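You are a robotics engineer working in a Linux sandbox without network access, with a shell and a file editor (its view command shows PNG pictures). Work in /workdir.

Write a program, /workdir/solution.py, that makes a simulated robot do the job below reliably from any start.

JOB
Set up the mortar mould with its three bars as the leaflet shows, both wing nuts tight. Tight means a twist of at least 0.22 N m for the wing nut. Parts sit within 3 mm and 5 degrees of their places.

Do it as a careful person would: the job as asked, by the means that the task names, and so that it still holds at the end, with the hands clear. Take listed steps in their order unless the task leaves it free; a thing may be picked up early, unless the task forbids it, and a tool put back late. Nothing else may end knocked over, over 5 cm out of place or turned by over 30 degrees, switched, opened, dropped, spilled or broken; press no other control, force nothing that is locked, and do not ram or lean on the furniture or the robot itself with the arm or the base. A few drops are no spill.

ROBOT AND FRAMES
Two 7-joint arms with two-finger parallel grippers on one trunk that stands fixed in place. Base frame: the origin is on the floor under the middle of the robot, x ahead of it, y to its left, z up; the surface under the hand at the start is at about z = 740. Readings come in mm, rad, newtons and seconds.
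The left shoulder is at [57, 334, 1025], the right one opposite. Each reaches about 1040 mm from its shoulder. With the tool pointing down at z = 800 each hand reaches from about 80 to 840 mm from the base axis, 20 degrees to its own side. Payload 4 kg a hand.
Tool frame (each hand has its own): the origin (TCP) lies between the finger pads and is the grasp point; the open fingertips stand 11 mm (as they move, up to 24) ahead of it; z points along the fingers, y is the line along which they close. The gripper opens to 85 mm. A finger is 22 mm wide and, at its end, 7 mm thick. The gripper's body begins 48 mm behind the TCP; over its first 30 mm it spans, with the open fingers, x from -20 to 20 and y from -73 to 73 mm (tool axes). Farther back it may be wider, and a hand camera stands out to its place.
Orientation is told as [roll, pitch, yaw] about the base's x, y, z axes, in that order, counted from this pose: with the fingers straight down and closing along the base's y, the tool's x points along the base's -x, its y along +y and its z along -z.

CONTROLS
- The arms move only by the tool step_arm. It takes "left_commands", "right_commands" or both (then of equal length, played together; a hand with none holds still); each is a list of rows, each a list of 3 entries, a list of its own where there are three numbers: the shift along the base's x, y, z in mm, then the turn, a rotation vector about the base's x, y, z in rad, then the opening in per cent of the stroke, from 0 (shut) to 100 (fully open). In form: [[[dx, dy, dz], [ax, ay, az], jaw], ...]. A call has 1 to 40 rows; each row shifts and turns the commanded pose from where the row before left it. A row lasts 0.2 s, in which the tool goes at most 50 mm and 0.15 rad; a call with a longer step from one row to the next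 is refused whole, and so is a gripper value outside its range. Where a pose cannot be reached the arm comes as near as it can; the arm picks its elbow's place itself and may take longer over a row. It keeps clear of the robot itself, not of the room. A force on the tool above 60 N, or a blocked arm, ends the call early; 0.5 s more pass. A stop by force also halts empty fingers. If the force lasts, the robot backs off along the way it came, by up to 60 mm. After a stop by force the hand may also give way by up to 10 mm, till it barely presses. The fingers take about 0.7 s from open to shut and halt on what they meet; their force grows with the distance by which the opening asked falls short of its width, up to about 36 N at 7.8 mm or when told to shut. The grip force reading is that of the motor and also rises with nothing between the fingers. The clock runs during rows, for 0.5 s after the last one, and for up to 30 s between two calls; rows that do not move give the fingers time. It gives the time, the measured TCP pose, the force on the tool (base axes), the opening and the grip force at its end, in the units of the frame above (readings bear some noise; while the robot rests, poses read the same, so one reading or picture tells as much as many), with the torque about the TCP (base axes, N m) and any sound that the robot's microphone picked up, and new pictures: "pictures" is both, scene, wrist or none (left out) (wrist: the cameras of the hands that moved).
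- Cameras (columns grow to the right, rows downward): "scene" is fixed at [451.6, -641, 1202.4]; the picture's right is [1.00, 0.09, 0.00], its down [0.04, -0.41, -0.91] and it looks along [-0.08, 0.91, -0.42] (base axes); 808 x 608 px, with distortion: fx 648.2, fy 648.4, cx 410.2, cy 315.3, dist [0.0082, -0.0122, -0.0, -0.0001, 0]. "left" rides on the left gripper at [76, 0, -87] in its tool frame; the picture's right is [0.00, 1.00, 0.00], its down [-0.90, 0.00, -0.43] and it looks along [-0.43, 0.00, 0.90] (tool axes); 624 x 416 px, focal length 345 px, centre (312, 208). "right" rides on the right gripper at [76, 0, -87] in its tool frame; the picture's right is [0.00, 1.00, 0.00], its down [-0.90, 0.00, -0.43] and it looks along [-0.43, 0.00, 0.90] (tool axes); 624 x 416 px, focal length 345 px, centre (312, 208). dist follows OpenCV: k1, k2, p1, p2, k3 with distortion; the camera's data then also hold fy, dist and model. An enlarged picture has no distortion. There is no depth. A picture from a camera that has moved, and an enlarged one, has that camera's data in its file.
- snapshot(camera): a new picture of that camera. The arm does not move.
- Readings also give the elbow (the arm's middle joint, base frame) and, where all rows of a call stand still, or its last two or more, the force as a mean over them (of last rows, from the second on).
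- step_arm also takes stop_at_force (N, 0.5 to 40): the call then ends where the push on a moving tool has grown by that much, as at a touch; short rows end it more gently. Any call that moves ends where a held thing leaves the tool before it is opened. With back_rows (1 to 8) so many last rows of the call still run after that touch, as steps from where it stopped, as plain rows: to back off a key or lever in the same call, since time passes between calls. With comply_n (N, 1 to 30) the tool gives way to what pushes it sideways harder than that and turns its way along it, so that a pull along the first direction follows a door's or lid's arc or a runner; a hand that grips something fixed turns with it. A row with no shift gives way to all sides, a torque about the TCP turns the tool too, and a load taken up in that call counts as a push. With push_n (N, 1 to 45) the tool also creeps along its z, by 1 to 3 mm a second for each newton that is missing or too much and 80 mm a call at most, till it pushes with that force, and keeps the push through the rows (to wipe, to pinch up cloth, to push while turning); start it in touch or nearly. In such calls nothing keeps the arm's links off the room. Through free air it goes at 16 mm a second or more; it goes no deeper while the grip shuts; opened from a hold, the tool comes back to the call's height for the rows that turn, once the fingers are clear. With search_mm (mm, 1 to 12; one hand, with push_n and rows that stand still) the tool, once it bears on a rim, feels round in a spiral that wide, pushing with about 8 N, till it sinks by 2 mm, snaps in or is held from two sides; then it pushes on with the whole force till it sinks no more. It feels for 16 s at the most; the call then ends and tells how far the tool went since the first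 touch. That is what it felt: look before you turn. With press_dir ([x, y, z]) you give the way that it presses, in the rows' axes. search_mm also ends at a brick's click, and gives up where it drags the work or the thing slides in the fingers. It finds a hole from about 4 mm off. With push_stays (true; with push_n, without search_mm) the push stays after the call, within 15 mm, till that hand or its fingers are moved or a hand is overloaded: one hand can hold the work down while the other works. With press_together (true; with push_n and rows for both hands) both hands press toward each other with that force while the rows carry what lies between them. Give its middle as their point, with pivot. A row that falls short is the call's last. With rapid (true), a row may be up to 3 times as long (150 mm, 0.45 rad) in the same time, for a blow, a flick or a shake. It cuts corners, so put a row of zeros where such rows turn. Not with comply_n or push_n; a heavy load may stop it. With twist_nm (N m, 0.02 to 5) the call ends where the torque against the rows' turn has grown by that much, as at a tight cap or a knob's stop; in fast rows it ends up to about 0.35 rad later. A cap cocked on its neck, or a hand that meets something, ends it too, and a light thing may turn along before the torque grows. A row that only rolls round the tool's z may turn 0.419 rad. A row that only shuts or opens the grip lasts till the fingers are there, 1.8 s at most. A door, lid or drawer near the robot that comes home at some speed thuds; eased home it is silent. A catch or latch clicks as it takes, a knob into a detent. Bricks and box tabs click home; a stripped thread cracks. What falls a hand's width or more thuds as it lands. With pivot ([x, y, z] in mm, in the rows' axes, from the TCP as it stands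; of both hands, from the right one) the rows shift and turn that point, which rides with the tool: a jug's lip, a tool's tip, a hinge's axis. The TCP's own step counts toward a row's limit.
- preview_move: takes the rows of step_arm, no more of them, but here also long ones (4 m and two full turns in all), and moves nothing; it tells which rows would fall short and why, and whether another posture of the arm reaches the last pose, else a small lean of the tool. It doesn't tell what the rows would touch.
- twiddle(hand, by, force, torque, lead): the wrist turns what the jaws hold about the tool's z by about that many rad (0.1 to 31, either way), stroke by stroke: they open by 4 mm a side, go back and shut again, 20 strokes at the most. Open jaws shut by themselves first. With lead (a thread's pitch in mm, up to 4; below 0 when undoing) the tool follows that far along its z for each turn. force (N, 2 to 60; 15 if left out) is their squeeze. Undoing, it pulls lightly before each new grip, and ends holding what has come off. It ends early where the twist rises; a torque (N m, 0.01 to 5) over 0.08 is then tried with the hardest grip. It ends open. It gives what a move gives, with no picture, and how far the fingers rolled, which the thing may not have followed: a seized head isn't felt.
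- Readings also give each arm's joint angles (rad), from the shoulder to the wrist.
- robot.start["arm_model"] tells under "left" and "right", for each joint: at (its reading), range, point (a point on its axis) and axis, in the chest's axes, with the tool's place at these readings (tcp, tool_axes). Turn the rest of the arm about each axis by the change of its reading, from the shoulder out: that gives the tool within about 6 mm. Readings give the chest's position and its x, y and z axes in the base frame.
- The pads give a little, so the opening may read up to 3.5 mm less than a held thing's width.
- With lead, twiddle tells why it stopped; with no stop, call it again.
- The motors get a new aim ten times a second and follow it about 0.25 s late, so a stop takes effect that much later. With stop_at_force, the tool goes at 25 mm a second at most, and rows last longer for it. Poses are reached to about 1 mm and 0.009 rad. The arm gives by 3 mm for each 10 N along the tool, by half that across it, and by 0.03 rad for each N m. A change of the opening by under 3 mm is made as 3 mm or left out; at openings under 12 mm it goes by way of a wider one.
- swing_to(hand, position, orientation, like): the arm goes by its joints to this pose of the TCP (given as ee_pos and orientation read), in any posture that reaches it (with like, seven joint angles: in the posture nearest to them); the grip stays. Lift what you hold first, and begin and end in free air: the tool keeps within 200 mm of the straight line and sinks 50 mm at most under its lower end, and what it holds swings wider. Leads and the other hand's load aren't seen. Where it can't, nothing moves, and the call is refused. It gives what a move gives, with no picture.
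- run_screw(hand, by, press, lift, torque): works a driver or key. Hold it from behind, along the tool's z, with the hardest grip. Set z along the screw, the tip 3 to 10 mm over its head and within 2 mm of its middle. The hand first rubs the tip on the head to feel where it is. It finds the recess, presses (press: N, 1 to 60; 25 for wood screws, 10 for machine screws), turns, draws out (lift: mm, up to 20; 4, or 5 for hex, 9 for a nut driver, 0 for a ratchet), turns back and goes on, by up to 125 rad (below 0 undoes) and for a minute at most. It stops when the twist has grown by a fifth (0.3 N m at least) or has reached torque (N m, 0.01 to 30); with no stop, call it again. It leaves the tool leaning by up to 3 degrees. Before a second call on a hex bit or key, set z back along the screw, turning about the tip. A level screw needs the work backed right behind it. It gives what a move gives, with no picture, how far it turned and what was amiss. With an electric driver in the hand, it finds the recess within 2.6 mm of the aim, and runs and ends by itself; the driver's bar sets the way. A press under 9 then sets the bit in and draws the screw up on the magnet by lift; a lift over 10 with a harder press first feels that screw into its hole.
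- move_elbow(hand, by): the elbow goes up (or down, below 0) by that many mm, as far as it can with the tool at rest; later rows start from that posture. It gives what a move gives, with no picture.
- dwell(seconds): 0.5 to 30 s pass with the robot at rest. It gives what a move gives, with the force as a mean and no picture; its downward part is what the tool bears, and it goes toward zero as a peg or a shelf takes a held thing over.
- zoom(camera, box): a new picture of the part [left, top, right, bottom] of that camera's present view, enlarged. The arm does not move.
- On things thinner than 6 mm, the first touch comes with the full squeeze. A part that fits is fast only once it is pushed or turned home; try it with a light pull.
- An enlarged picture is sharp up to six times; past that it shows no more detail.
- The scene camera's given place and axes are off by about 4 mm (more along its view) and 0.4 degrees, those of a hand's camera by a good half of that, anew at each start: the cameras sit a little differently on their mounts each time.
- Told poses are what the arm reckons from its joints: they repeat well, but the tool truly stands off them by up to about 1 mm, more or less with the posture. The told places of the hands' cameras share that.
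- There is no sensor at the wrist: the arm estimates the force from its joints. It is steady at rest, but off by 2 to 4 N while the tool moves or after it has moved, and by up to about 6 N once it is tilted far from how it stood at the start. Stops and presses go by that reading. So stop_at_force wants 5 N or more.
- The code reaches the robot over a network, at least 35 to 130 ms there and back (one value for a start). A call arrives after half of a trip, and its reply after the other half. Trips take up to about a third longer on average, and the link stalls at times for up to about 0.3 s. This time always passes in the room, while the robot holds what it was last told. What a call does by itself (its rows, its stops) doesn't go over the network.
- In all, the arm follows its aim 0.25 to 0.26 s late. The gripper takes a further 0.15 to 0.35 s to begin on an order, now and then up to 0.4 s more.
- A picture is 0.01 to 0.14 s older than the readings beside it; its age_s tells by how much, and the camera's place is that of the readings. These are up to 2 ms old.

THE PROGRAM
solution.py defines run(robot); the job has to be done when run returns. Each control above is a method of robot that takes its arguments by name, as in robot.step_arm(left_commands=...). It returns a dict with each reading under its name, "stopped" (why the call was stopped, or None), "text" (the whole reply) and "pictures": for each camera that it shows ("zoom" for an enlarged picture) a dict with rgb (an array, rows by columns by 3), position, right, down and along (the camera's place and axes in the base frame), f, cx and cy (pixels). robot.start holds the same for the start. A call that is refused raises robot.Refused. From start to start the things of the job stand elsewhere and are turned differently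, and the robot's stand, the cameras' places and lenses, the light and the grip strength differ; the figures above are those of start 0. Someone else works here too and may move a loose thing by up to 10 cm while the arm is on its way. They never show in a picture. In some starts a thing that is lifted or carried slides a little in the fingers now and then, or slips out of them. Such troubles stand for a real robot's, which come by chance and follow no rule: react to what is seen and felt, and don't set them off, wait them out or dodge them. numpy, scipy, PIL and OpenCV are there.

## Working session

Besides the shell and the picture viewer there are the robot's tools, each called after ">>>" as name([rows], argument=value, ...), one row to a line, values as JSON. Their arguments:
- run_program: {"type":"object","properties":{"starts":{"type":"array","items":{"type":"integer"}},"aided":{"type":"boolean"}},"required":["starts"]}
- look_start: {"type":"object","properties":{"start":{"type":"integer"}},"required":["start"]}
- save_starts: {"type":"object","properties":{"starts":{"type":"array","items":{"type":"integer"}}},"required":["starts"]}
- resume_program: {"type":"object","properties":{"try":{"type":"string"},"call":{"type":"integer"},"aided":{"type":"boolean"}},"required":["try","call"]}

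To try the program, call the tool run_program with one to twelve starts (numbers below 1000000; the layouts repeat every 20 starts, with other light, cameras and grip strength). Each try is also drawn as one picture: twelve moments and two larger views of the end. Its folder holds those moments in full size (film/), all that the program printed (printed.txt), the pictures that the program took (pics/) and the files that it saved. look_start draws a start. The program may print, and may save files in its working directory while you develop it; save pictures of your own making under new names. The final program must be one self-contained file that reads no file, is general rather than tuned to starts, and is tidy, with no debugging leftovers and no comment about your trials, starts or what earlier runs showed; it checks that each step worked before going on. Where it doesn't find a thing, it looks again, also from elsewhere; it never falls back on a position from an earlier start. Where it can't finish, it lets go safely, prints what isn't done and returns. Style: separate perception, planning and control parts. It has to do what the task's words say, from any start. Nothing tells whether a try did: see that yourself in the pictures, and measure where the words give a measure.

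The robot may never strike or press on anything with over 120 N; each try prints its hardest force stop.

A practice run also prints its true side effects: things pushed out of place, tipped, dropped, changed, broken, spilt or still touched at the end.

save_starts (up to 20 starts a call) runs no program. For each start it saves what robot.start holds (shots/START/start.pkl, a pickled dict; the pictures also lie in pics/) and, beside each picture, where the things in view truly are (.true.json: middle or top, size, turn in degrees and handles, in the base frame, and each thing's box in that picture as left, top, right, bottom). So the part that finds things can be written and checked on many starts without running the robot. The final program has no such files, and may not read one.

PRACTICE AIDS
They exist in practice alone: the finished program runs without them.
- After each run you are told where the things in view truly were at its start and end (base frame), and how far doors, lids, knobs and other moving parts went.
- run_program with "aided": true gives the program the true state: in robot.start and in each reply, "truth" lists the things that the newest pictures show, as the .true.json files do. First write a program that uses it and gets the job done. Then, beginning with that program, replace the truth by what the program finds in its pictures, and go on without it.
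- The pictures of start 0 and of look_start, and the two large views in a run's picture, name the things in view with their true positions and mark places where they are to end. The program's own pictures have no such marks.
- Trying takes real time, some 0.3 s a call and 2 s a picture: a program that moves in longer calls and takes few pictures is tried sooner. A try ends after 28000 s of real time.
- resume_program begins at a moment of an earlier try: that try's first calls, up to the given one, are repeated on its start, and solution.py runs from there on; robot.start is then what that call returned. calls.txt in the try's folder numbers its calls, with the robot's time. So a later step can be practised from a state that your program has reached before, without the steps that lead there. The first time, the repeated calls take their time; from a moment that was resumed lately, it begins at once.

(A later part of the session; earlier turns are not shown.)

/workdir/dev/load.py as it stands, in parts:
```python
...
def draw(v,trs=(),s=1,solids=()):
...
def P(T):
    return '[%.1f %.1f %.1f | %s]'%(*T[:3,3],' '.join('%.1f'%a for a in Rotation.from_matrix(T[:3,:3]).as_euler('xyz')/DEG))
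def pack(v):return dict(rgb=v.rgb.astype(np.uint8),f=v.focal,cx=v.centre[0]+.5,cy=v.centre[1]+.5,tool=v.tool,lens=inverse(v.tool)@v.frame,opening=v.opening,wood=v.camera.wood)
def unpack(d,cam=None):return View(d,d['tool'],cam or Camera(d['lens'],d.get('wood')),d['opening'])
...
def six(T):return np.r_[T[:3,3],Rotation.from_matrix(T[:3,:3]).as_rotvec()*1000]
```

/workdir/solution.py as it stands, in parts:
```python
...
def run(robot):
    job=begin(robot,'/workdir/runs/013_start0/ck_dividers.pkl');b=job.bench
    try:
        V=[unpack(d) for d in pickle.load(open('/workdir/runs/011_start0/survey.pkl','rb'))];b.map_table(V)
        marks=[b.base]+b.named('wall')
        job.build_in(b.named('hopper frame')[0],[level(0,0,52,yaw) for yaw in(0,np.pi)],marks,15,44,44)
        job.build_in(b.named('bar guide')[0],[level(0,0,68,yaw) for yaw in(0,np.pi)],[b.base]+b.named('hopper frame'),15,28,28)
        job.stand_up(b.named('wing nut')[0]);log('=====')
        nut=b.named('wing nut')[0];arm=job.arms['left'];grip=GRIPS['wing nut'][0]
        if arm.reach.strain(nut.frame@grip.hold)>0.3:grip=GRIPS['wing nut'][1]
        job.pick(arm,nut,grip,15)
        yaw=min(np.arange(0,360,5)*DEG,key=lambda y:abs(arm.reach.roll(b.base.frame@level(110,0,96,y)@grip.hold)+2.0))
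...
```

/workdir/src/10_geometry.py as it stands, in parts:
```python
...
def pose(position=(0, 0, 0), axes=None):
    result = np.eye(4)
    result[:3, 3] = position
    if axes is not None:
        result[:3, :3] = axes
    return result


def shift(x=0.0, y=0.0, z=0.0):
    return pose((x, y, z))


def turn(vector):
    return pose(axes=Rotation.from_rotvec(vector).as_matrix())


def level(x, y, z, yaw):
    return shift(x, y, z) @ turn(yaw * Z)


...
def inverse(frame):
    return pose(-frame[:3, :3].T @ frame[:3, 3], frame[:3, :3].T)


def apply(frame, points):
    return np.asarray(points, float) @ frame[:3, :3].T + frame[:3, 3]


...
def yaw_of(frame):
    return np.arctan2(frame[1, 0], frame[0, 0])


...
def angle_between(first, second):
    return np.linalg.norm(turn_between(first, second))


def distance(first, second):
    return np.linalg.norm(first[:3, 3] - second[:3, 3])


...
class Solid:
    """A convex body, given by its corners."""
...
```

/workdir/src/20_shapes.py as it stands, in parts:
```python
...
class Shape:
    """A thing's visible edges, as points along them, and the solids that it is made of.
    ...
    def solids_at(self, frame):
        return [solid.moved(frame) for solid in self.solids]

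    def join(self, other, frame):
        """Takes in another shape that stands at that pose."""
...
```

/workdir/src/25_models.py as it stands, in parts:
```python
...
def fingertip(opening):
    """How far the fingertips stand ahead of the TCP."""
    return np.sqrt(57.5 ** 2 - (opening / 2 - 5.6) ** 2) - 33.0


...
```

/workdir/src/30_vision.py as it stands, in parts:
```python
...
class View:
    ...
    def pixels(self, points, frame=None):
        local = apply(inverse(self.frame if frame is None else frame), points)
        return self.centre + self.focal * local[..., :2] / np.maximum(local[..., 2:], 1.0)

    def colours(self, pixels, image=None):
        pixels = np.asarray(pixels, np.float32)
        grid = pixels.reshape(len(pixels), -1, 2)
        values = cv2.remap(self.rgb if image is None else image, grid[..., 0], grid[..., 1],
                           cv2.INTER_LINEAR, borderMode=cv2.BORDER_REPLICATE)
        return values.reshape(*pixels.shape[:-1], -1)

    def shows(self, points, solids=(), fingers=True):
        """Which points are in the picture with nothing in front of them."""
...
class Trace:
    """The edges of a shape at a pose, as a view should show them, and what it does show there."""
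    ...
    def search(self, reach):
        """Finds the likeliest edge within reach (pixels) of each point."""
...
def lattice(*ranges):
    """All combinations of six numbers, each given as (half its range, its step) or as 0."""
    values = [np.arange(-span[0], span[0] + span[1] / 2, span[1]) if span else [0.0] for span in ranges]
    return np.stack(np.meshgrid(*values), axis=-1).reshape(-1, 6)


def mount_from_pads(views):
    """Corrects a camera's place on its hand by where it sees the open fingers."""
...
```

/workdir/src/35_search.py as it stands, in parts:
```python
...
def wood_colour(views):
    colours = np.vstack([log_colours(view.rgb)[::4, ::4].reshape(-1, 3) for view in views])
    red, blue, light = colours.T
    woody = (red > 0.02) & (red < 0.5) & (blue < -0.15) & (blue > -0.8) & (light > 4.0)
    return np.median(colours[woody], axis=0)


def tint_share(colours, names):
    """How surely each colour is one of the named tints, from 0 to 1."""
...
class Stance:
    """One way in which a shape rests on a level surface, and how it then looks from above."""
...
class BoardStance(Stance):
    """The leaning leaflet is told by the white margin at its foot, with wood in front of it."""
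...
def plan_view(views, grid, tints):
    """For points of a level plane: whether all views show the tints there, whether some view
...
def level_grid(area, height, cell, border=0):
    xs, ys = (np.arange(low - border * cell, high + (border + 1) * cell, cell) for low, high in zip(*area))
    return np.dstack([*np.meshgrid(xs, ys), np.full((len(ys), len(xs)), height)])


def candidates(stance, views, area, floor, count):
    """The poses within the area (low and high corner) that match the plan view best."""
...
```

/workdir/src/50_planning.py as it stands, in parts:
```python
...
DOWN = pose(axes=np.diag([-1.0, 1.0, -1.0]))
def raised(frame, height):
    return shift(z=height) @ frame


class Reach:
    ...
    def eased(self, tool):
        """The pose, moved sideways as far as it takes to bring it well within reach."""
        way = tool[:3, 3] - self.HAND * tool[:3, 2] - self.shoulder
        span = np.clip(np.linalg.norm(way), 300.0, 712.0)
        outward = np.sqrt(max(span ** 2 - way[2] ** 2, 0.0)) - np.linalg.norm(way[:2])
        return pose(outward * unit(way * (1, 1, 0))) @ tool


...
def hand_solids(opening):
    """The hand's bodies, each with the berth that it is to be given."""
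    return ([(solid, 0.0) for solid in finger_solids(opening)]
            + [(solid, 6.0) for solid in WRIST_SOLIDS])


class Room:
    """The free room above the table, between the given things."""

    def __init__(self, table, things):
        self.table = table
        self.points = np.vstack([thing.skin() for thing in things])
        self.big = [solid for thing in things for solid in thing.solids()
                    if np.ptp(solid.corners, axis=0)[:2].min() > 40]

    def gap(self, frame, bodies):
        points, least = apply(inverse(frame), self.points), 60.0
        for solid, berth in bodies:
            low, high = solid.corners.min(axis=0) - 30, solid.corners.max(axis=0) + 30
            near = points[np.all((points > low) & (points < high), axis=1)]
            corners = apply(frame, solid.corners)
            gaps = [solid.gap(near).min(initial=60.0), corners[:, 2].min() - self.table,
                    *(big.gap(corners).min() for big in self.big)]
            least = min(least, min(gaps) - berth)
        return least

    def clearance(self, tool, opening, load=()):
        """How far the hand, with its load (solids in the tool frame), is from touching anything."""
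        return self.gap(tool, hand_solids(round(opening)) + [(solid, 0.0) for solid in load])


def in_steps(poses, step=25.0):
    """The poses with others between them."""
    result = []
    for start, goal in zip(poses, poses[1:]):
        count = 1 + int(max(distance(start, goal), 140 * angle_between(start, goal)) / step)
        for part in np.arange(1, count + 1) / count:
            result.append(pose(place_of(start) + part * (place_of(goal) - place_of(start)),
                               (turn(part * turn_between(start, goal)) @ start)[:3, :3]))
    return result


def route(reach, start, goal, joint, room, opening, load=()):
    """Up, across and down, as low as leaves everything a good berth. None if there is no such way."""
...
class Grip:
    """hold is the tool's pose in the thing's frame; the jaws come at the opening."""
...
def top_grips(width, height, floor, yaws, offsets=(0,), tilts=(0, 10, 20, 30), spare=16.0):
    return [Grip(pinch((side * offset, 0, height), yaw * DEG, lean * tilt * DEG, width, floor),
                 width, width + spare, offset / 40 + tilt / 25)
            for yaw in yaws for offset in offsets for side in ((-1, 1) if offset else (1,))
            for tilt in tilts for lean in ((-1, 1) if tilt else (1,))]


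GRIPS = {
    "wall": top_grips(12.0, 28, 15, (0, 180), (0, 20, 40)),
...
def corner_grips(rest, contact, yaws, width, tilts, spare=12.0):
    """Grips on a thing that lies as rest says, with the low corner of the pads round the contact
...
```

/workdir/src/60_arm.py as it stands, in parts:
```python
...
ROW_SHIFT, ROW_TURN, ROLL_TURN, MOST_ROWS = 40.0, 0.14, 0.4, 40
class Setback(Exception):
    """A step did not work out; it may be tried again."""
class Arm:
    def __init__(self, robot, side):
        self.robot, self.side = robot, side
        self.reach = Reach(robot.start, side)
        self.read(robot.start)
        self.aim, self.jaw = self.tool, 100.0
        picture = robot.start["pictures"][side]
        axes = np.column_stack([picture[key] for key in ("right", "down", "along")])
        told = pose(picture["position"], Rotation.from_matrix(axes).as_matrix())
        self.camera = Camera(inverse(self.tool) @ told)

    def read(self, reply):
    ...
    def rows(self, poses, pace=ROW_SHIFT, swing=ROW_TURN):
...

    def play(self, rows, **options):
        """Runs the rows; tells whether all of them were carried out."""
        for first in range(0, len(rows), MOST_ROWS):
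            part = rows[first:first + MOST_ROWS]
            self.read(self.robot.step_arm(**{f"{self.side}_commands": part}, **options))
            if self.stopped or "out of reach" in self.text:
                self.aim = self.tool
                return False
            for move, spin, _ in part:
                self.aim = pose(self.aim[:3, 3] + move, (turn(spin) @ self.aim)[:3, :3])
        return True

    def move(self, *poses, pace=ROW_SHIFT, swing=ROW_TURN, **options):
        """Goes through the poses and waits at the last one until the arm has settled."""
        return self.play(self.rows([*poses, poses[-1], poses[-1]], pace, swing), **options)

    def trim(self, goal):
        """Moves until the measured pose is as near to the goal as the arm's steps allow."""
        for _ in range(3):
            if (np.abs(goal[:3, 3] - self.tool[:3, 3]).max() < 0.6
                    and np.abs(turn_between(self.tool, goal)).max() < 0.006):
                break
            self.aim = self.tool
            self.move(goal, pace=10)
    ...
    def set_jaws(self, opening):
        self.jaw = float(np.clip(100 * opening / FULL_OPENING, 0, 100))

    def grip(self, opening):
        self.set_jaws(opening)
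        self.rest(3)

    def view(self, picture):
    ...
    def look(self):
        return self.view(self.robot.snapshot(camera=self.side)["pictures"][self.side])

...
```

View /workdir/runs/018_start0/film.png

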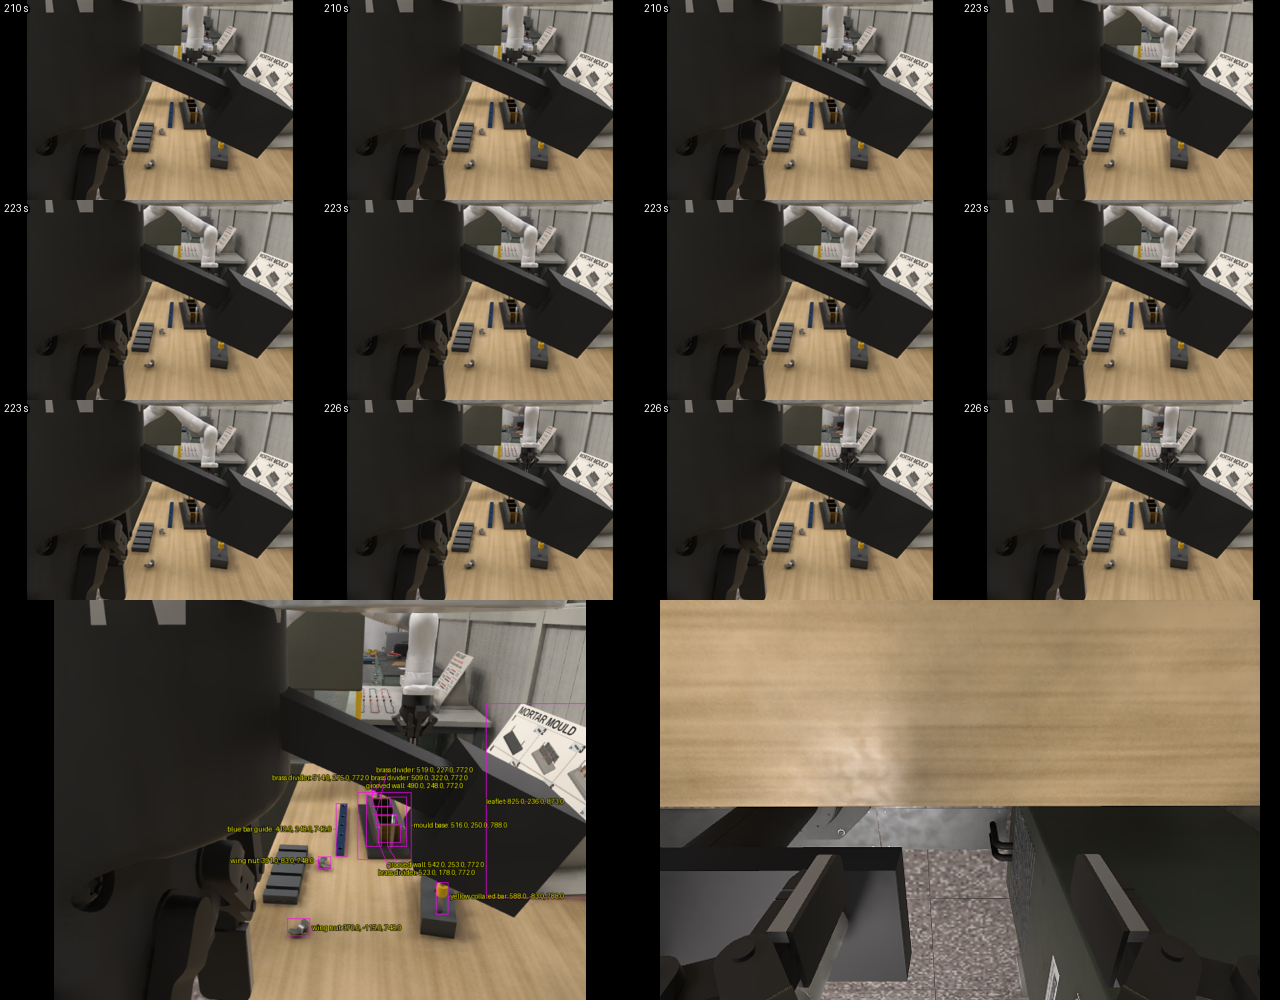

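```bash
cd /workdir && for d in runs/009_* runs/011* runs/013* runs/017*; do echo $d $(stat -c '%y' $d/solution.py $d/film.png | cut -c12-19) $(tail -1 $d/calls.txt); done; ls -la --time-style=full-iso runs/009_start*/survey.pkl; ./lg runs/017_start0 | cut -c1-220 | tail -32; cat summ.py | head -30
```

```text
runs/009_start13 11:37:33 00:00:00 22 42.4 s snapshot
runs/009_start17 11:37:34 00:00:00 22 43.6 s snapshot
runs/009_start3 11:37:34 00:00:00 23 45.8 s snapshot
runs/009_start6 11:37:34 00:00:00 23 45.2 s snapshot
runs/011_start0 11:58:42 00:00:00 56 117.1 s snapshot
runs/013_start0 12:04:19 00:00:00 127 210.4 s snapshot
runs/017_start0 12:15:39 00:00:00 199 339.6 s snapshot
-rw-r--r-- 1 agent agent 7792162 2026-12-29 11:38:04.312381208 +0000 runs/009_start13/survey.pkl
-rw-r--r-- 1 agent agent 7792162 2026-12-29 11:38:06.670113656 +0000 runs/009_start17/survey.pkl
-rw-r--r-- 1 agent agent 7792162 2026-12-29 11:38:07.605103605 +0000 runs/009_start3/survey.pkl
-rw-r--r-- 1 agent agent 7792162 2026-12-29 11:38:08.839873008 +0000 runs/009_start6/survey.pkl
185 321s #23 target 3 sup 0.81 n393 d[-0.7 -0.2 -0.9 0.6 0.2 -0.1] +-[0.1 0.1 0.3 1.5 1.5 1.2]
188 323s #24 hold wing nut sup 0.79 n167 d[-0.1 0.1 -0.1 0.1 8.9 0.5] +-[ 0.4 0.1 0.6 3.8 11. 3.2]
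188 323s #25 target 3 sup 0.83 n373 d[ 0.2 0.2 0.1 0.6 -0. -0.5] +-[0.1 0.1 0.3 1.4 1.5 1.2]
191 326s #25 aimed [ 0.07 0.48 3.25 -0.36 1.45 -0.87] [0.4 1.5 0.1] [-0.09 -0.11 0.01] q7 -2.21 16.80 None
191 326s #25 checkpoint over
192 330s #25 touch [ 0.63 0.07 -8.95 -0.36 1.45 -0.87] [0.5 2.4 1.5] [-0.32 -0.01 -0.01] q7 -2.22 16.80 TOUCH@16
194 332s #25 turn [ 0.01 -0.56 -9.25 -7.49 6.55 -999.72] [-2.6 1.9 4.3] [-0.04 0.23 0.12] q7 -1.34 16.80 None
195 334s #25 turn [ -0.73 -0.8 -9.46 -12.01 2.47 -1993.95] [-2.8 4.4 3.2] [ 0.11 0.32 -0.01] q7 -0.41 16.80 None
196 336s #25 turn [ -1.49 -0.06 -9.56 -17.91 6.44 -2995.93] [-0.9 7.2 6.3] [0. 0.01 0.18] q7 0.54 16.80 None
197 338s #25 turn [ -1.02 0.83 -9.76 14.19 -3.67 2289.09] [5.3 5. 0.9] [-0.03 0.13 0.16] q7 1.49 16.80 None
197 338s #25 time: 337.9
left_ee_pos: [507.1, 361.2, 852.9]
left_orientation: [0.0, 0.01, 0.723]
left_ft_force: [5.3, 5.0, 0.9]
left_moment: [-0.03, 0.13, 0.16]
left_opening: 16.8
left_finger_force: 36.2
left_joint angles: [-0.796, 1.189, -1.534, 1.747, 1.189, 1.471, 1.494]
left_elbow: [322.9, 615.1, 1187.0]
right_ee_pos: [398.5, -560.5, 1060.1]
right_orientation: [0.002, 0.0, 3.141]
right_ft_force: [-1.2, -1.5, -1.6]
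right_moment: [0.11, 0.03, -0.19]
right_opening: 85.3
right_finger_force: 0.1
right_joint angles: [-0.38, 0.243, 0.286, 1.539, -0.068, 1.368, 0.672]
right_elbow: [152.9, -372.9, 1432.9]
left joints allow a turn about the tool's z of: [1.571, -6.283]
chest position: [-0.1, 0.2, 1024.8]
chest axes: [[1.0, 0.0, 0.0], [0.0, 1.0, -0.0001], [0.0, 0.0001, 1.0]]
198 340s #25 pull [ -0.91 0.78 -9.76 8.54 -3.85 2283.14] [0.9 0.6 0.7] [-0.18 0.04 0.13] q7 1.50 16.80 TOUCH@5
199 340s #25 checkpoint started
import json,pickle,glob
for s in range(20):
    d=pickle.load(open(f'shots/{s}/start.pkl','rb'))
    th={}
    for c in('scene','left','right'):
        for t in json.load(open(f'shots/{s}/pics/000_{c}.true.json'))['things']:
            th[(t['name'],tuple(t['centre']))]=t
    print('== start',s,'L',d['left_ee_pos'],d['left_orientation'],'R',d['right_ee_pos'],d['right_orientation'],'chest',d['chest position'],'cam',d['pictures']['scene']['position'])
    print('   '+'; '.join(f"{t['name'].split()[-1] if 'bar' not in t['name'].split()[-1] else t['name'][:3]} {[int(x) for x in t['centre']]} y{int(t['yaw'])}"+(f" t{t['tilt']}" if t['tilt'] else '') for t in th.values()))
```

```bash
cd /workdir && python - <<'E'
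import json,pickle
for s in range(20):
    d=pickle.load(open(f'shots/{s}/start.pkl','rb'))
    th={}
    for c in('scene','left','right'):
        for t in json.load(open(f'shots/{s}/pics/000_{c}.true.json'))['things']:
            th[(t['name'],tuple(t['centre']))]=t
    T=list(th.values())
    g=lambda n:[[int(x) for x in t['centre']]+[int(t['yaw'])] for t in T if n in t['name']]
    print(s,'cam',[int(x) for x in d['pictures']['scene']['position']],'base',g('mould base'),'leaf',g('leaflet'),'bars',len(g('black')),len(g('yellow')),'L',[int(x) for x in d['left_ee_pos']],'R',[int(x) for x in d['right_ee_pos']])
print(sorted({t['name'] for t in T}));print(T[0]);print(json.load(open(f'shots/0/pics/000_scene.true.json')).keys())
E
```

```text
0 cam [451, -641, 1202] base [[516, 250, 788, -84]] leaf [[825, 236, 873, -81]] bars 2 1 L [526, 319, 1044] R [527, -130, 1019]
1 cam [1, -750, 1213] base [[537, 61, 788, -90]] leaf [] bars 2 1 L [376, 18, 1121] R [459, -290, 1101]
2 cam [174, -765, 1094] base [[501, 158, 788, -119]] leaf [] bars 2 1 L [446, 110, 1067] R [420, -186, 1088]
3 cam [53, -721, 1073] base [[500, 177, 788, -74]] leaf [] bars 2 1 L [424, 176, 1073] R [467, -277, 1058]
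4 cam [31, -645, 1190] base [[577, 178, 788, -63]] leaf [] bars 2 1 L [416, 193, 1091] R [427, -168, 1106]
5 cam [-2, -632, 1129] base [[518, 193, 788, 86]] leaf [] bars 2 1 L [411, 204, 1095] R [496, -220, 1025]
6 cam [7, -724, 1217] base [[548, 31, 788, -88]] leaf [] bars 2 1 L [453, 77, 1113] R [435, -325, 1113]
7 cam [-131, -660, 1137] base [[453, 48, 788, 177]] leaf [] bars 2 1 L [444, 115, 1049] R [457, -293, 1093]
8 cam [69, -1008, 1471] base [[623, 96, 788, -71]] leaf [] bars 2 1 L [435, 149, 1099] R [465, -281, 1038]
9 cam [385, -757, 1301] base [[454, 136, 788, -116]] leaf [] bars 2 1 L [488, 237, 1070] R [432, -155, 1062]
10 cam [1, -690, 1114] base [[495, 144, 788, 175]] leaf [] bars 2 1 L [447, 111, 1093] R [400, -227, 1115]
11 cam [218, -673, 1088] base [[464, 177, 788, -103]] leaf [] bars 2 1 L [433, 152, 1069] R [494, -224, 1033]
12 cam [-45, -296, 1645] base [[473, 189, 788, -101]] leaf [] bars 2 1 L [424, 175, 1079] R [419, -187, 1107]
13 cam [206, -687, 1193] base [[538, 211, 788, -87]] leaf [] bars 2 1 L [439, 135, 1094] R [435, -146, 1087]
14 cam [-49, -681, 1158] base [[504, 8, 788, 3]] leaf [] bars 2 1 L [447, 105, 1042] R [459, -290, 1099]
15 cam [-6, -665, 1085] base [[557, 211, 788, 103]] leaf [] bars 2 1 L [435, 148, 1055] R [474, -264, 1027]
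16 cam [227, -664, 1112] base [[476, 211, 788, -90]] leaf [] bars 2 1 L [464, 282, 1075] R [431, -157, 1053]
17 cam [429, -984, 1356] base [[631, 156, 788, 178]] leaf [] bars 2 1 L [424, 177, 1090] R [508, -191, 1046]
18 cam [273, -675, 1220] base [[506, 173, 788, 102]] leaf [] bars 2 1 L [421, 184, 1099] R [494, -228, 1057]
19 cam [47, -1099, 1456] base [[504, 95, 788, 78]] leaf [] bars 2 1 L [446, 111, 1072] R [475, -262, 1056]
['bar holder', 'black collared bar', 'blue bar guide', 'brass divider', 'divider holder', 'grooved wall', 'mould base', 'red hopper frame', 'wing nut', 'yellow collared bar']
{'name': 'mould base', 'centre': [504.0, 95.0, 788.0], 'size': [256.0, 100.0, 96.0], 'yaw': 78.0, 'tilt': 0, 'foot_top_z': [740.0, 836.0], 'box': [497, 75, 624, 189]}
dict_keys(['time_s', 'things'])
```

```bash
cd /workdir && cp -r src src_old1 && cat > src/40_bench.py <<'E'


# ======================================================================================
# Perception: what stands where
# ======================================================================================

ON_SIDE = turn(90 * DEG * X)
GREY, BRASS = ("grey",), ("brass",)
LYING_NUT = shift(0, 10.6, BOSS_RADIUS) @ ON_SIDE
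LYING_DIVIDER = shift(-20, 0, 3.85) @ turn(90 * DEG * Y)
LYING_BAR = shift(-42, 0, 3.8) @ turn(85.5 * DEG * Y)
LYING_WALL = shift(0, 20, 6) @ ON_SIDE
LYING_GUIDE = shift(0, 6, 9) @ ON_SIDE

LAID_OUT = [
    Stance(BASE, ("grey", "red", "blue"), PLATE_TOP),
    Stance(WALL, GREY, 40.0),
    Stance(FRAME, ("red",), 16.0),
    Stance(GUIDE, ("blue",), 12.0),
    Stance(RACK, ("grey", "brass"), 18.0),
    Stance(HOLDER, ("grey", "yellow"), 32.0),
    Stance(NUT, GREY, 9.0, 2 * np.pi, LYING_NUT, 2.0),
]
FALLEN = [
    Stance(WALL, GREY, 12.0, rest=LYING_WALL),
    Stance(GUIDE, ("blue",), 18.0, rest=LYING_GUIDE),
    Stance(DIVIDER, BRASS, 40.0, cell=2.0),
    Stance(DIVIDER, BRASS, 7.7, rest=LYING_DIVIDER, cell=2.0),
    Stance(NUT, GREY, 11.0, cell=2.0),
    Stance(BLACK_BAR, GREY, 8.0, 2 * np.pi, LYING_BAR, 2.0),
    Stance(YELLOW_BAR, ("grey", "yellow"), 8.0, 2 * np.pi, LYING_BAR, 2.0),
]
BOARD = BoardStance(LEAFLET, ("white",), 0.0, 2 * np.pi, cell=5.0)
KIT = [BASE, RACK, HOLDER, FRAME, GUIDE, YELLOW_BAR] + [WALL, NUT, BLACK_BAR] * 2 + [DIVIDER] * 4
SLOTS = {DIVIDER: (RACK, RACK_SLOTS), BLACK_BAR: (HOLDER, HOLDER_HOLES), YELLOW_BAR: (HOLDER, HOLDER_HOLES)}
WORK_AREA = ((180.0, -480.0), (950.0, 720.0))

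# How far a thing may be from where it is thought to be: shifts and turns about x, y and z.
NEARBY = np.array([2.0, 2.0, 1.5, 0.002, 0.002, 0.02])
IN_SLOT = np.array([1.5, 1.5, 0.5, 0.02, 0.02, 0.03])
IN_SEAT = np.array([0.7, 0.7, 8.0, 0.03, 0.03, 0.02])
IN_HAND = np.array([4.0, 0.3, 4.0, 0.004, 0.1, 0.004])


@dataclass(eq=False)
class Thing:
    """If it stands in a holder or in the mould, seat is its pose in that holder's frame."""
    shape: Shape
    frame: np.ndarray = None
    holder: "Thing" = None
    seat: np.ndarray = None

    @property
    def name(self):
        return self.shape.name

    def solids(self):
        return self.shape.solids_at(self.frame)

    def skin(self):
        return apply(self.frame, self.shape.skin)

    def middle(self):
        return self.skin().mean(axis=0)


def overlap(first, second):
    """Whether two things would take up the same room."""
    def inside(one, other):
        points = np.vstack([one.skin(), one.middle()])
        return any(solid.gap(points).min() < -2.0 for solid in other.solids())
    return inside(first, second) or inside(second, first)


def fit_either_way(shape, frame, *arguments, **options):
    """As fit; a wall, whose outline does not tell its grooved side, is also tried turned round."""
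    frames = [frame, frame @ turn(np.pi * Z)] if shape is WALL else [frame]
    return max((fit(shape, frame, *arguments, **options) for frame in frames),
               key=lambda found: found.support)


def collar_match(thing, views):
    """How well a bar's collar shows the colour of its kind, from 0 to 1; 1 for other things."""
    if thing.shape not in (BLACK_BAR, YELLOW_BAR):
        return 1.0
    collar = apply(thing.frame, [(0, 0, COLLAR_LOW + 6)])
    shares = [tint_share(view.colours(view.pixels(collar), view.tints), ("yellow", "brass")).item()
              for view in views if view.shows(collar)[0]]
    yellow = np.mean(shares) if shares else 0.5
    return yellow if thing.shape is YELLOW_BAR else 1 - yellow


class Bench:
    """The things on the table whose places are known, and those that have yet to be found."""

    SURE, GONE = 0.24, 0.3

    def __init__(self):
        self.table, self.spots = 740.0, np.zeros((0, 3))
        self.things, self.lost = [], [Thing(shape) for shape in KIT]
        self.base = self.lost[0]

    def loose(self, shape):
        return [thing for thing in self.things if thing.shape is shape and thing.holder is not self.base]

    def mould(self, shapes):
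        """The base and the parts built in on it, as far as they are of these shapes."""
        return [thing for thing in self.things
                if thing.shape in shapes and self.base in (thing, thing.holder)]

    def solids(self, *without):
        return [solid for thing in self.things if thing not in without for solid in thing.solids()]

    def put(self, thing, frame, holder=None, seat=None):
        """Notes where a thing is; what stands in it goes along."""
        thing.frame, thing.holder, thing.seat = frame, holder, seat
        if thing in self.lost:
            self.lost.remove(thing)
            self.things.append(thing)
        for other in self.things:
            if other.holder is thing:
                other.frame = frame @ other.seat

    def forget(self, thing):
        if thing in self.things:
            self.things.remove(thing)
            self.lost.append(thing)

    def revise(self, views, area):
        """Forgets the things that the views show to be gone, and looks for all that are lost."""
        for thing in [thing for thing in self.things if not thing.holder and thing.shape in KIT]:
            found = fit(thing.shape, thing.frame, views, others=self.solids(thing))
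            if found.seen > len(thing.shape.edges) / 4 and found.support < self.GONE:
                self.forget(thing)
        self.accept(self.on_table(LAID_OUT, views, area))
        self.accept(self.in_slots(views))
        self.accept(self.on_table(FALLEN, views, area))

    def wanted(self, shape):
        return [thing for thing in self.lost if thing.shape is shape]

    def on_table(self, stances, views, area):
        """Likely places of lost things that rest in these stances, each with its merit."""
        for stance in stances:
            if self.wanted(stance.shape):
                for score, frame in candidates(stance, views, area, self.table, 8):
                    found = fit_either_way(stance.shape, frame, views)
                    seen = Thing(stance.shape, found.frame)
                    yield score * found.support * collar_match(seen, views), seen

    def in_slots(self, views):
        """Likely places of lost dividers and bars in their holders, each with its merit."""
        for shape, (kind, slots) in SLOTS.items():
            for holder, x in itertools.product(self.loose(kind) if self.wanted(shape) else (), slots):
                seat = shift(x, 0, HOLDER_FLOOR)
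                found = fit(shape, holder.frame @ seat, views, IN_SLOT, holder.solids())
                seen = Thing(shape, found.frame, holder, seat)
                yield found.support * collar_match(seen, views), seen

    def accept(self, sightings):
        """Takes the best sightings that get in nothing's way for the lost things."""
        for merit, seen in sorted(sightings, key=lambda pair: -pair[0]):
            wanted = self.wanted(seen.shape)
            others = [thing for thing in self.things if thing is not seen.holder and thing.holder not in self.lost]
            if merit > self.SURE and wanted and not any(overlap(seen, other) for other in others):
                self.put(wanted[0], seen.frame, seen.holder, seen.seat)

    def map_table(self, views):
        """Notes the leaflet, which is in the hands' way, and the spots with bare wood round them."""
        score, frame = candidates(BOARD, views, WORK_AREA, self.table, 1)[0]
        if score > 0.4:
            self.things.append(Thing(LEAFLET, frame))
        grid = level_grid(WORK_AREA, self.table, 5.0)
        bare = ndimage.binary_closing(plan_view(views, grid, ("wood",))[..., 0] > 0.3)
        room = 5.0 * ndimage.distance_transform_edt(np.pad(bare, 1))[1:-1, 1:-1]
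        self.spots = grid[::6, ::6][room[::6, ::6] > 45]

    def follow(self, thing, view):
        """Measures a thing that is about to be picked up; tells whether it is still there."""
        found = fit_either_way(thing.shape, thing.frame, [view], IN_SLOT if thing.holder else NEARBY,
                               self.solids(thing), reaches=(6, 4, 2),
                               trials=lattice((4.5, 1.5), (4.5, 1.5), 0, 0, 0, 0))
        if found.support < self.GONE:
            self.forget(thing)
            return False
        thing.frame = found.frame
        return True

    def follow_mould(self, shapes, view, spread=NEARBY):
        """Measures the mould by its parts of these shapes; tells whether it is still there."""
        parts, whole = self.mould(shapes), Shape("mould")
        for part in parts:
            whole.join(part.shape, pose() if part is self.base else part.seat)
        found = fit(whole, self.base.frame, [view], spread, self.solids(*parts), reaches=(6, 3, 2))
        if found.support < self.GONE:
            self.forget(self.base)
            return False
        self.put(self.base, found.frame)
        return True

    def follow_load(self, thing, expected, view):
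        """Measures a thing that may have slid between the fingers; tells whether it is seen there."""
        near, far = (fit(thing.shape, expected, [view], IN_HAND, axes=view.tool @ shift(z=12),
                         reaches=(4, 3, 2), trials=trials)
                     for trials in (lattice((3, 0.5), 0, (2, 1), 0, (0.04, 0.02), 0),
                                    lattice((8, 1), 0, (12, 1.5), 0, (0.24, 0.03), 0)))
        found = far if far.support > near.support + 0.08 else near
        thing.frame = found.frame if found.support >= self.GONE else expected
        return found.support >= self.GONE

    def above_seat(self, thing, view, most):
        """How far a part stands above its seat (up to most); None if it is not seen over it."""
        seated = thing.holder.frame @ thing.seat
        found = fit(thing.shape, seated, [view], IN_SEAT, self.solids(thing),
                    trials=lattice(0, 0, (most / 2, 1), 0, 0, 0) + (0, 0, most / 2, 0, 0, 0))
        rise = apply(found.frame, thing.shape.skin) - apply(seated, thing.shape.skin)
        return rise[:, 2].max() if found.support >= self.GONE else None
E
python - <<'E'
import re
p='/workdir/src/50_planning.py';s=open(p).read()
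a=s.index('class Room:');b=s.index('def in_steps')
s=s[:a]+'''class Room:
    """The free room above the table, between the given things."""

    def __init__(self, table, things):
        self.table = table
        self.points = np.vstack([thing.skin() for thing in things] + [(0, 0, 0)])
        self.big = [solid for thing in things for solid in thing.solids()
                    if np.ptp(solid.corners, axis=0)[:2].min() > 40]

    def clearance(self, tool, opening, load=()):
        """How far the hand, with its load (solids in the tool frame), is from touching anything."""
        bodies = hand_solids(round(opening)) + [(solid, 0.0) for solid in load]
        points = apply(inverse(tool), self.points[np.abs(self.points - tool[:3, 3]).max(axis=1) < 260])
        corners = apply(tool, np.vstack([solid.corners for solid, _ in bodies]))
        berths = np.concatenate([[berth] * len(solid.corners) for solid, berth in bodies])
        least = min(60.0, (corners[:, 2] - self.table - berths).min(),
                    *((big.gap(corners) - berths).min() for big in self.big))
        for solid, berth in bodies:
            low, high = solid.corners.min(axis=0) - 30, solid.corners.max(axis=0) + 30
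            near = points[np.all((points > low) & (points < high), axis=1)]
            least = min(least, solid.gap(near).min(initial=60.0) - berth)
        return least

    def resting_places(self, shape, rest, spots, near):
        """Poses in which a shape can be left on one of the handiest of the bare spots."""
        gaps = np.array([np.linalg.norm((self.points - spot)[:, :2], axis=1).min() for spot in spots])
        cost = (np.linalg.norm(spots - near, axis=1) / 300 + np.maximum(110 - gaps, 0) / 20
                + np.linalg.norm((spots[:, :2] - (450, 50)) / (150, 400), axis=1) ** 2)
        frames = [level(*spot, yaw * DEG) @ rest for spot in spots[np.argsort(cost)[:6]]
                  for yaw in range(0, 360, 30)]
        return [frame for frame in frames
                if min(solid.gap(self.points).min() for solid in shape.solids_at(frame)) > 20]


'''+s[b:]
a=s.index('GRIPS = {')
s=s[:a]+'''def corner_grips(rest, contact, width, tilts, spare=12.0):
    """Grips on a thing that lies as rest says, with the low corner of the pads round the contact
    point. The hand leans toward the thing's top, so that leaning it back stands the thing up."""
    grips, top = [], rest[:3, 2]
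    for yaw, tilt in itertools.product(np.arctan2(top[1], top[0]) + np.array([0, np.pi]), tilts):
        lean = tilt * DEG * np.sign((turn(yaw * Z) @ DOWN)[:3, 0] @ -top)
        tool = level(*apply(rest, contact), yaw) @ DOWN @ turn(lean * Y)
        tool = tool @ shift(x=np.sign(tool[2, 0]) * 6.0 * min(1.0, tilt / 30))
        lowest = tool[2, 3] + fingertip(width) * tool[2, 2] - 11.0 * abs(tool[2, 0])
        hold = inverse(rest) @ tool @ shift(z=(1.5 - lowest) / tool[2, 2])
        grips.append(Grip(hold, width, width + spare, abs(tilt - 40) / 40))
    return grips


# Grips for building a part in, and further ones for standing it up or moving it on the table.
LEANS = (0, 15, 30, 35, 40, 45, 50, 55)
BAR_GRIPS = top_grips(17.0, 68, 61, range(0, 360, 30), tilts=(0, 15, 30)) + corner_grips(
    LYING_BAR, (0, 0, 67), 17.0, LEANS)
GRIPS = {
    WALL: top_grips(12.0, 28, 15, (0, 180), (0, 20, 40)),
    DIVIDER: top_grips(8.0, 34, 27, (90, 270), tilts=(0, 10, 20)),
    FRAME: top_grips(56.0, 10, 4, (0, 180), (0, 20, 40)),
    GUIDE: top_grips(18.0, 8, 3, (0, 180), (0, 20, 40)),
    NUT: top_grips(2 * BOSS_RADIUS, 8, 3, (0, 180), tilts=(0,), spare=14.0),
    BLACK_BAR: BAR_GRIPS,
    YELLOW_BAR: BAR_GRIPS,
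}
RIGHTING_GRIPS = {
    NUT: corner_grips(LYING_NUT, (0, 0, 19.5), 39.6, LEANS),
    DIVIDER: corner_grips(LYING_DIVIDER, (0, 0, 26), 46.7, LEANS),
}


@dataclass
class Transfer:
    """Which hand takes which thing with which grip, and to which of the poses it may end in."""
    thing: Thing
    side: str
    grip: Grip
    goal: int
    cost: float


def plan_transfer(reaches, thing, grips, goals, room, lift, entry):
    """The easiest way to take the thing up by lift and to set it down from entry above a goal."""
    def strain(side, tool, height):
        return max(reaches[side].strain(raised(tool, up)) for up in (0, height))

    def cramp(frame, grip, wide):
        """What it costs that the hand has little room; without end if it has none."""
        least = min(room.clearance(raised(frame @ grip.hold, up), opening)
                    for up, opening in ((0, grip.width), (0, wide), (20, wide)))
        return max(0.0, 2.4 - least) if least > 0.8 else np.inf

    options = []
    for grip in grips:
        taking = {side: strain(side, thing.frame @ grip.hold, lift) for side in reaches}
        cost = grip.cost + cramp(thing.frame, grip, grip.opening) if min(taking.values()) < 1 else np.inf
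        for side, (index, goal) in itertools.product(reaches, enumerate(goals)):
            if cost < np.inf and taking[side] < 1:
                setting = strain(side, goal @ grip.hold, entry)
                if setting < 1:
                    options.append(Transfer(thing, side, grip, index,
                                            cost + 2 * (taking[side] ** 2 + setting ** 2)))
    best = None
    for option in sorted(options, key=lambda option: option.cost):
        if best and best.cost <= option.cost:
            break
        option.cost += cramp(goals[option.goal], option.grip, option.grip.release)
        if option.cost < (best.cost if best else np.inf):
            best = option
    return best


@dataclass
class Step:
    """One part to build in. Its seats, in the base's frame, are all equally right; the marks are
    the parts that show where they are. It meets the mould at entry above its seat, and may be let
    go once it is depth further in."""
    title: str
    shape: Shape
    seats: list
    marks: tuple
    entry: float
    depth: float


def seats_at(x, z, ways=2):
    return [level(x, 0, z, way * 2 * np.pi / ways) for way in range(ways)]


STEPS = (
    [Step("a wall on its pins", WALL, [level(0, y, PLATE_TOP, yaw)], (BASE,), 12, 12)
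     for y, yaw in ((PIN_Y, np.pi), (-PIN_Y, 0))]
    + [Step("a divider in its grooves", DIVIDER, seats_at(x, PLATE_TOP), (WALL,), 40, 18) for x in GROOVES]
    + [Step("the hopper frame", FRAME, seats_at(0, WALL_TOP), (BASE, WALL), 44, 44),
       Step("the bar guide", GUIDE, seats_at(0, FRAME_TOP), (BASE, FRAME), 28, 28)]
    + [Step("a wing nut, tight", NUT, seats_at(x, GUIDE_TOP, 12), (BASE, FRAME, GUIDE), 16, 6)
       for x in (-STUD_X, STUD_X)]
    + [Step(f"the {shape.name} in its hole", shape, seats_at(x, GUIDE_TOP - COLLAR_LOW, 12), (GUIDE,), 58, 40)
       for shape, x in zip((BLACK_BAR, YELLOW_BAR, BLACK_BAR), BAR_HOLES)])
'''
open(p,'w').write(s)

p='/workdir/src/60_arm.py';s=open(p).read()
s=s.replace('''        self.aim, self.jaw = self.tool, 100.0
''','''        self.aim, self.jaw = self.tool, 100.0
        self.load = self.grip = self.hold = self.origin = None
''')
a=s.index('    def play(');b=s.index('    def move(')
s=s[:a]+'''    def play(self, rows, **options):
        """Runs the rows. Tells whether they ran to their end, and not to a touch or twist asked for."""
        for first in range(0, len(rows), MOST_ROWS):
            part = rows[first:first + MOST_ROWS]
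            try:
                self.read(self.robot.step_arm(**{f"{self.side}_commands": part}, **options))
            except self.robot.Refused as refusal:
                raise Setback(f"a move of the {self.side} arm was refused: {refusal}") from None
            short, dropped = "out of reach" in self.text, self.load and not self.holding()
            if self.stopped or short or dropped:
                self.aim = self.tool
                if dropped or short or not {"stop_at_force", "twist_nm"} & set(options):
                    reason = f"the {self.load.name} slipped out" if dropped else self.stopped or "out of reach"
                    raise Setback(f"the {self.side} arm stopped: {reason}")
                return False
            for move, spin, _ in part:
                self.aim = pose(self.aim[:3, 3] + move, (turn(spin) @ self.aim)[:3, :3])
        return True

    def holding(self):
        return abs(self.opening - self.grip.width + 1.0) < 4.0 and "left the tool" not in (self.stopped or "")

'''+s[b:]
s=s.replace('''    def grip(self, opening):
        self.set_jaws(opening)
        self.rest(3)
''','''    def work_jaws(self, opening):
        self.set_jaws(opening)
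        self.rest(3)

    def roll(self, angle, pace=ROLL_TURN, **options):
        """Turns about the tool's z, clockwise as seen from behind."""
        count = int(np.ceil(abs(angle) / pace))
        return self.play([[[0, 0, 0], (self.aim[:3, 2] * angle / count).tolist(), self.jaw]] * count, **options)
''')
open(p,'w').write(s)
E
cat > src/70_job.py <<'E'


# ======================================================================================
# Control: the job
# ======================================================================================

STATIONS = {
    "right": [(570, -70, 270), (570, -280, 270), (400, -330, 90), (400, -110, 90)],
    "left": [(400, 520, 90), (400, 310, 90), (400, 100, 90), (570, 140, 270), (570, 350, 270),
             (570, 560, 270)],
}
ROUNDS = [(0, 0, 0), (70, 90, 90), (-70, -50, -90)]
SURVEY_HEIGHT = 1040.0
PARKED = {"left": level(400, 560, 1060, np.pi) @ DOWN, "right": level(400, -520, 1060, np.pi) @ DOWN}
TRIES = 5
PROBES = [(0, 0), (0, 0), (1, 0), (-1, 0), (0, 1), (0, -1)]


class Job:
    def __init__(self, robot):
        self.arms = {side: Arm(robot, side) for side in ("left", "right")}
        self.reaches = {side: arm.reach for side, arm in self.arms.items()}
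        self.bench = Bench()
        self.measurer = None

    # ---- moving about

    def room(self, *without):
        return Room(self.bench.table, [thing for thing in self.bench.things if thing not in without])

    def travel(self, arm, goal):
        """Takes the hand to the goal, with the other one out of its way."""
        for other in self.arms.values():
            if other is not arm and distance(other.aim, PARKED[other.side]) > 150:
                self.go(other, PARKED[other.side])
        self.go(arm, goal)

    def go(self, arm, goal):
        load = arm.load.shape.solids_at(inverse(arm.hold)) if arm.load else ()
        opening = max(arm.opening, arm.jaw * FULL_OPENING / 100)
        poses = route(arm.reach, arm.aim, goal, arm.joints[6], self.room(arm.load), opening, load)
        if poses is None:
            raise Setback(f"the {arm.side} arm has no free way")
        arm.move(*poses)

    def hover(self, arm, tool, height):
        """Takes the open hand to the lowest free pose that is at least height above the given one."""
        room = self.room()
        for up in range(height, 400, 15):
            goal = arm.reach.eased(raised(tool, up))
            if room.clearance(goal, FULL_OPENING) > 14:
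                arm.set_jaws(FULL_OPENING)
                return self.travel(arm, goal)
        raise Setback(f"the {arm.side} hand has no room")

    # ---- finding things

    def survey(self, dx=0, dy=0, dyaw=0):
        """Pictures of the whole table from above."""
        views = []
        for side, stations in STATIONS.items():
            arm = self.arms[side]
            arm.set_jaws(FULL_OPENING)
            own = []
            for x, y, yaw in stations:
                self.travel(arm, arm.reach.eased(level(x + dx, y + dy, SURVEY_HEIGHT, (yaw + dyaw) * DEG) @ DOWN))
                own.append(arm.look())
            if arm.camera.wood is None:
                arm.camera.wood = wood_colour(own)
                mount_from_pads(own)
            views += own
        return views

    def look_round(self, place):
        """Pictures of the table round a place, from three sides."""
        tools = [level(*place[:2], self.bench.table, yaw * DEG) @ DOWN for yaw in range(0, 360, 30)]
        arm = min(self.arms.values(), key=lambda arm: np.linalg.norm(place - arm.reach.shoulder))
        views = []
        for roll in (-2.0, 0.0, 2.0):
            self.hover(arm, min(tools, key=lambda tool: abs(arm.reach.roll(raised(tool, 190)) - roll)), 190)
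            views.append(arm.look())
        return views

    def find(self, shapes):
        """Looks for what is lost, first where it was, until no thing of these shapes is missing."""
        bench = self.bench
        for thing in list(bench.lost):
            if thing in bench.lost and thing.frame is not None:
                place = thing.middle()
                bench.revise(self.look_round(place), (place[:2] - 160, place[:2] + 160))
        for offsets in ROUNDS:
            if not any(thing.shape in shapes for thing in bench.lost):
                return
            views = self.survey(*offsets)
            if not len(bench.spots):
                bench.map_table(views)
            bench.revise(views, WORK_AREA)
        for thing in bench.lost:
            if thing.shape in shapes:
                raise Setback(f"the {thing.name} is not to be seen")

    def measure_mould(self, view, marks, spread=NEARBY):
        if not self.bench.follow_mould(marks, view, spread):
            raise Setback("the mould is not where it was")

    def measure_hold(self, arm, view):
        if not self.bench.follow_load(arm.load, arm.tool @ inverse(arm.hold), view):
            raise Setback(f"the {arm.load.name} is not seen between the fingers")
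        arm.hold = inverse(arm.load.frame) @ arm.tool

    # ---- taking up and setting down

    def lift_for(self, thing):
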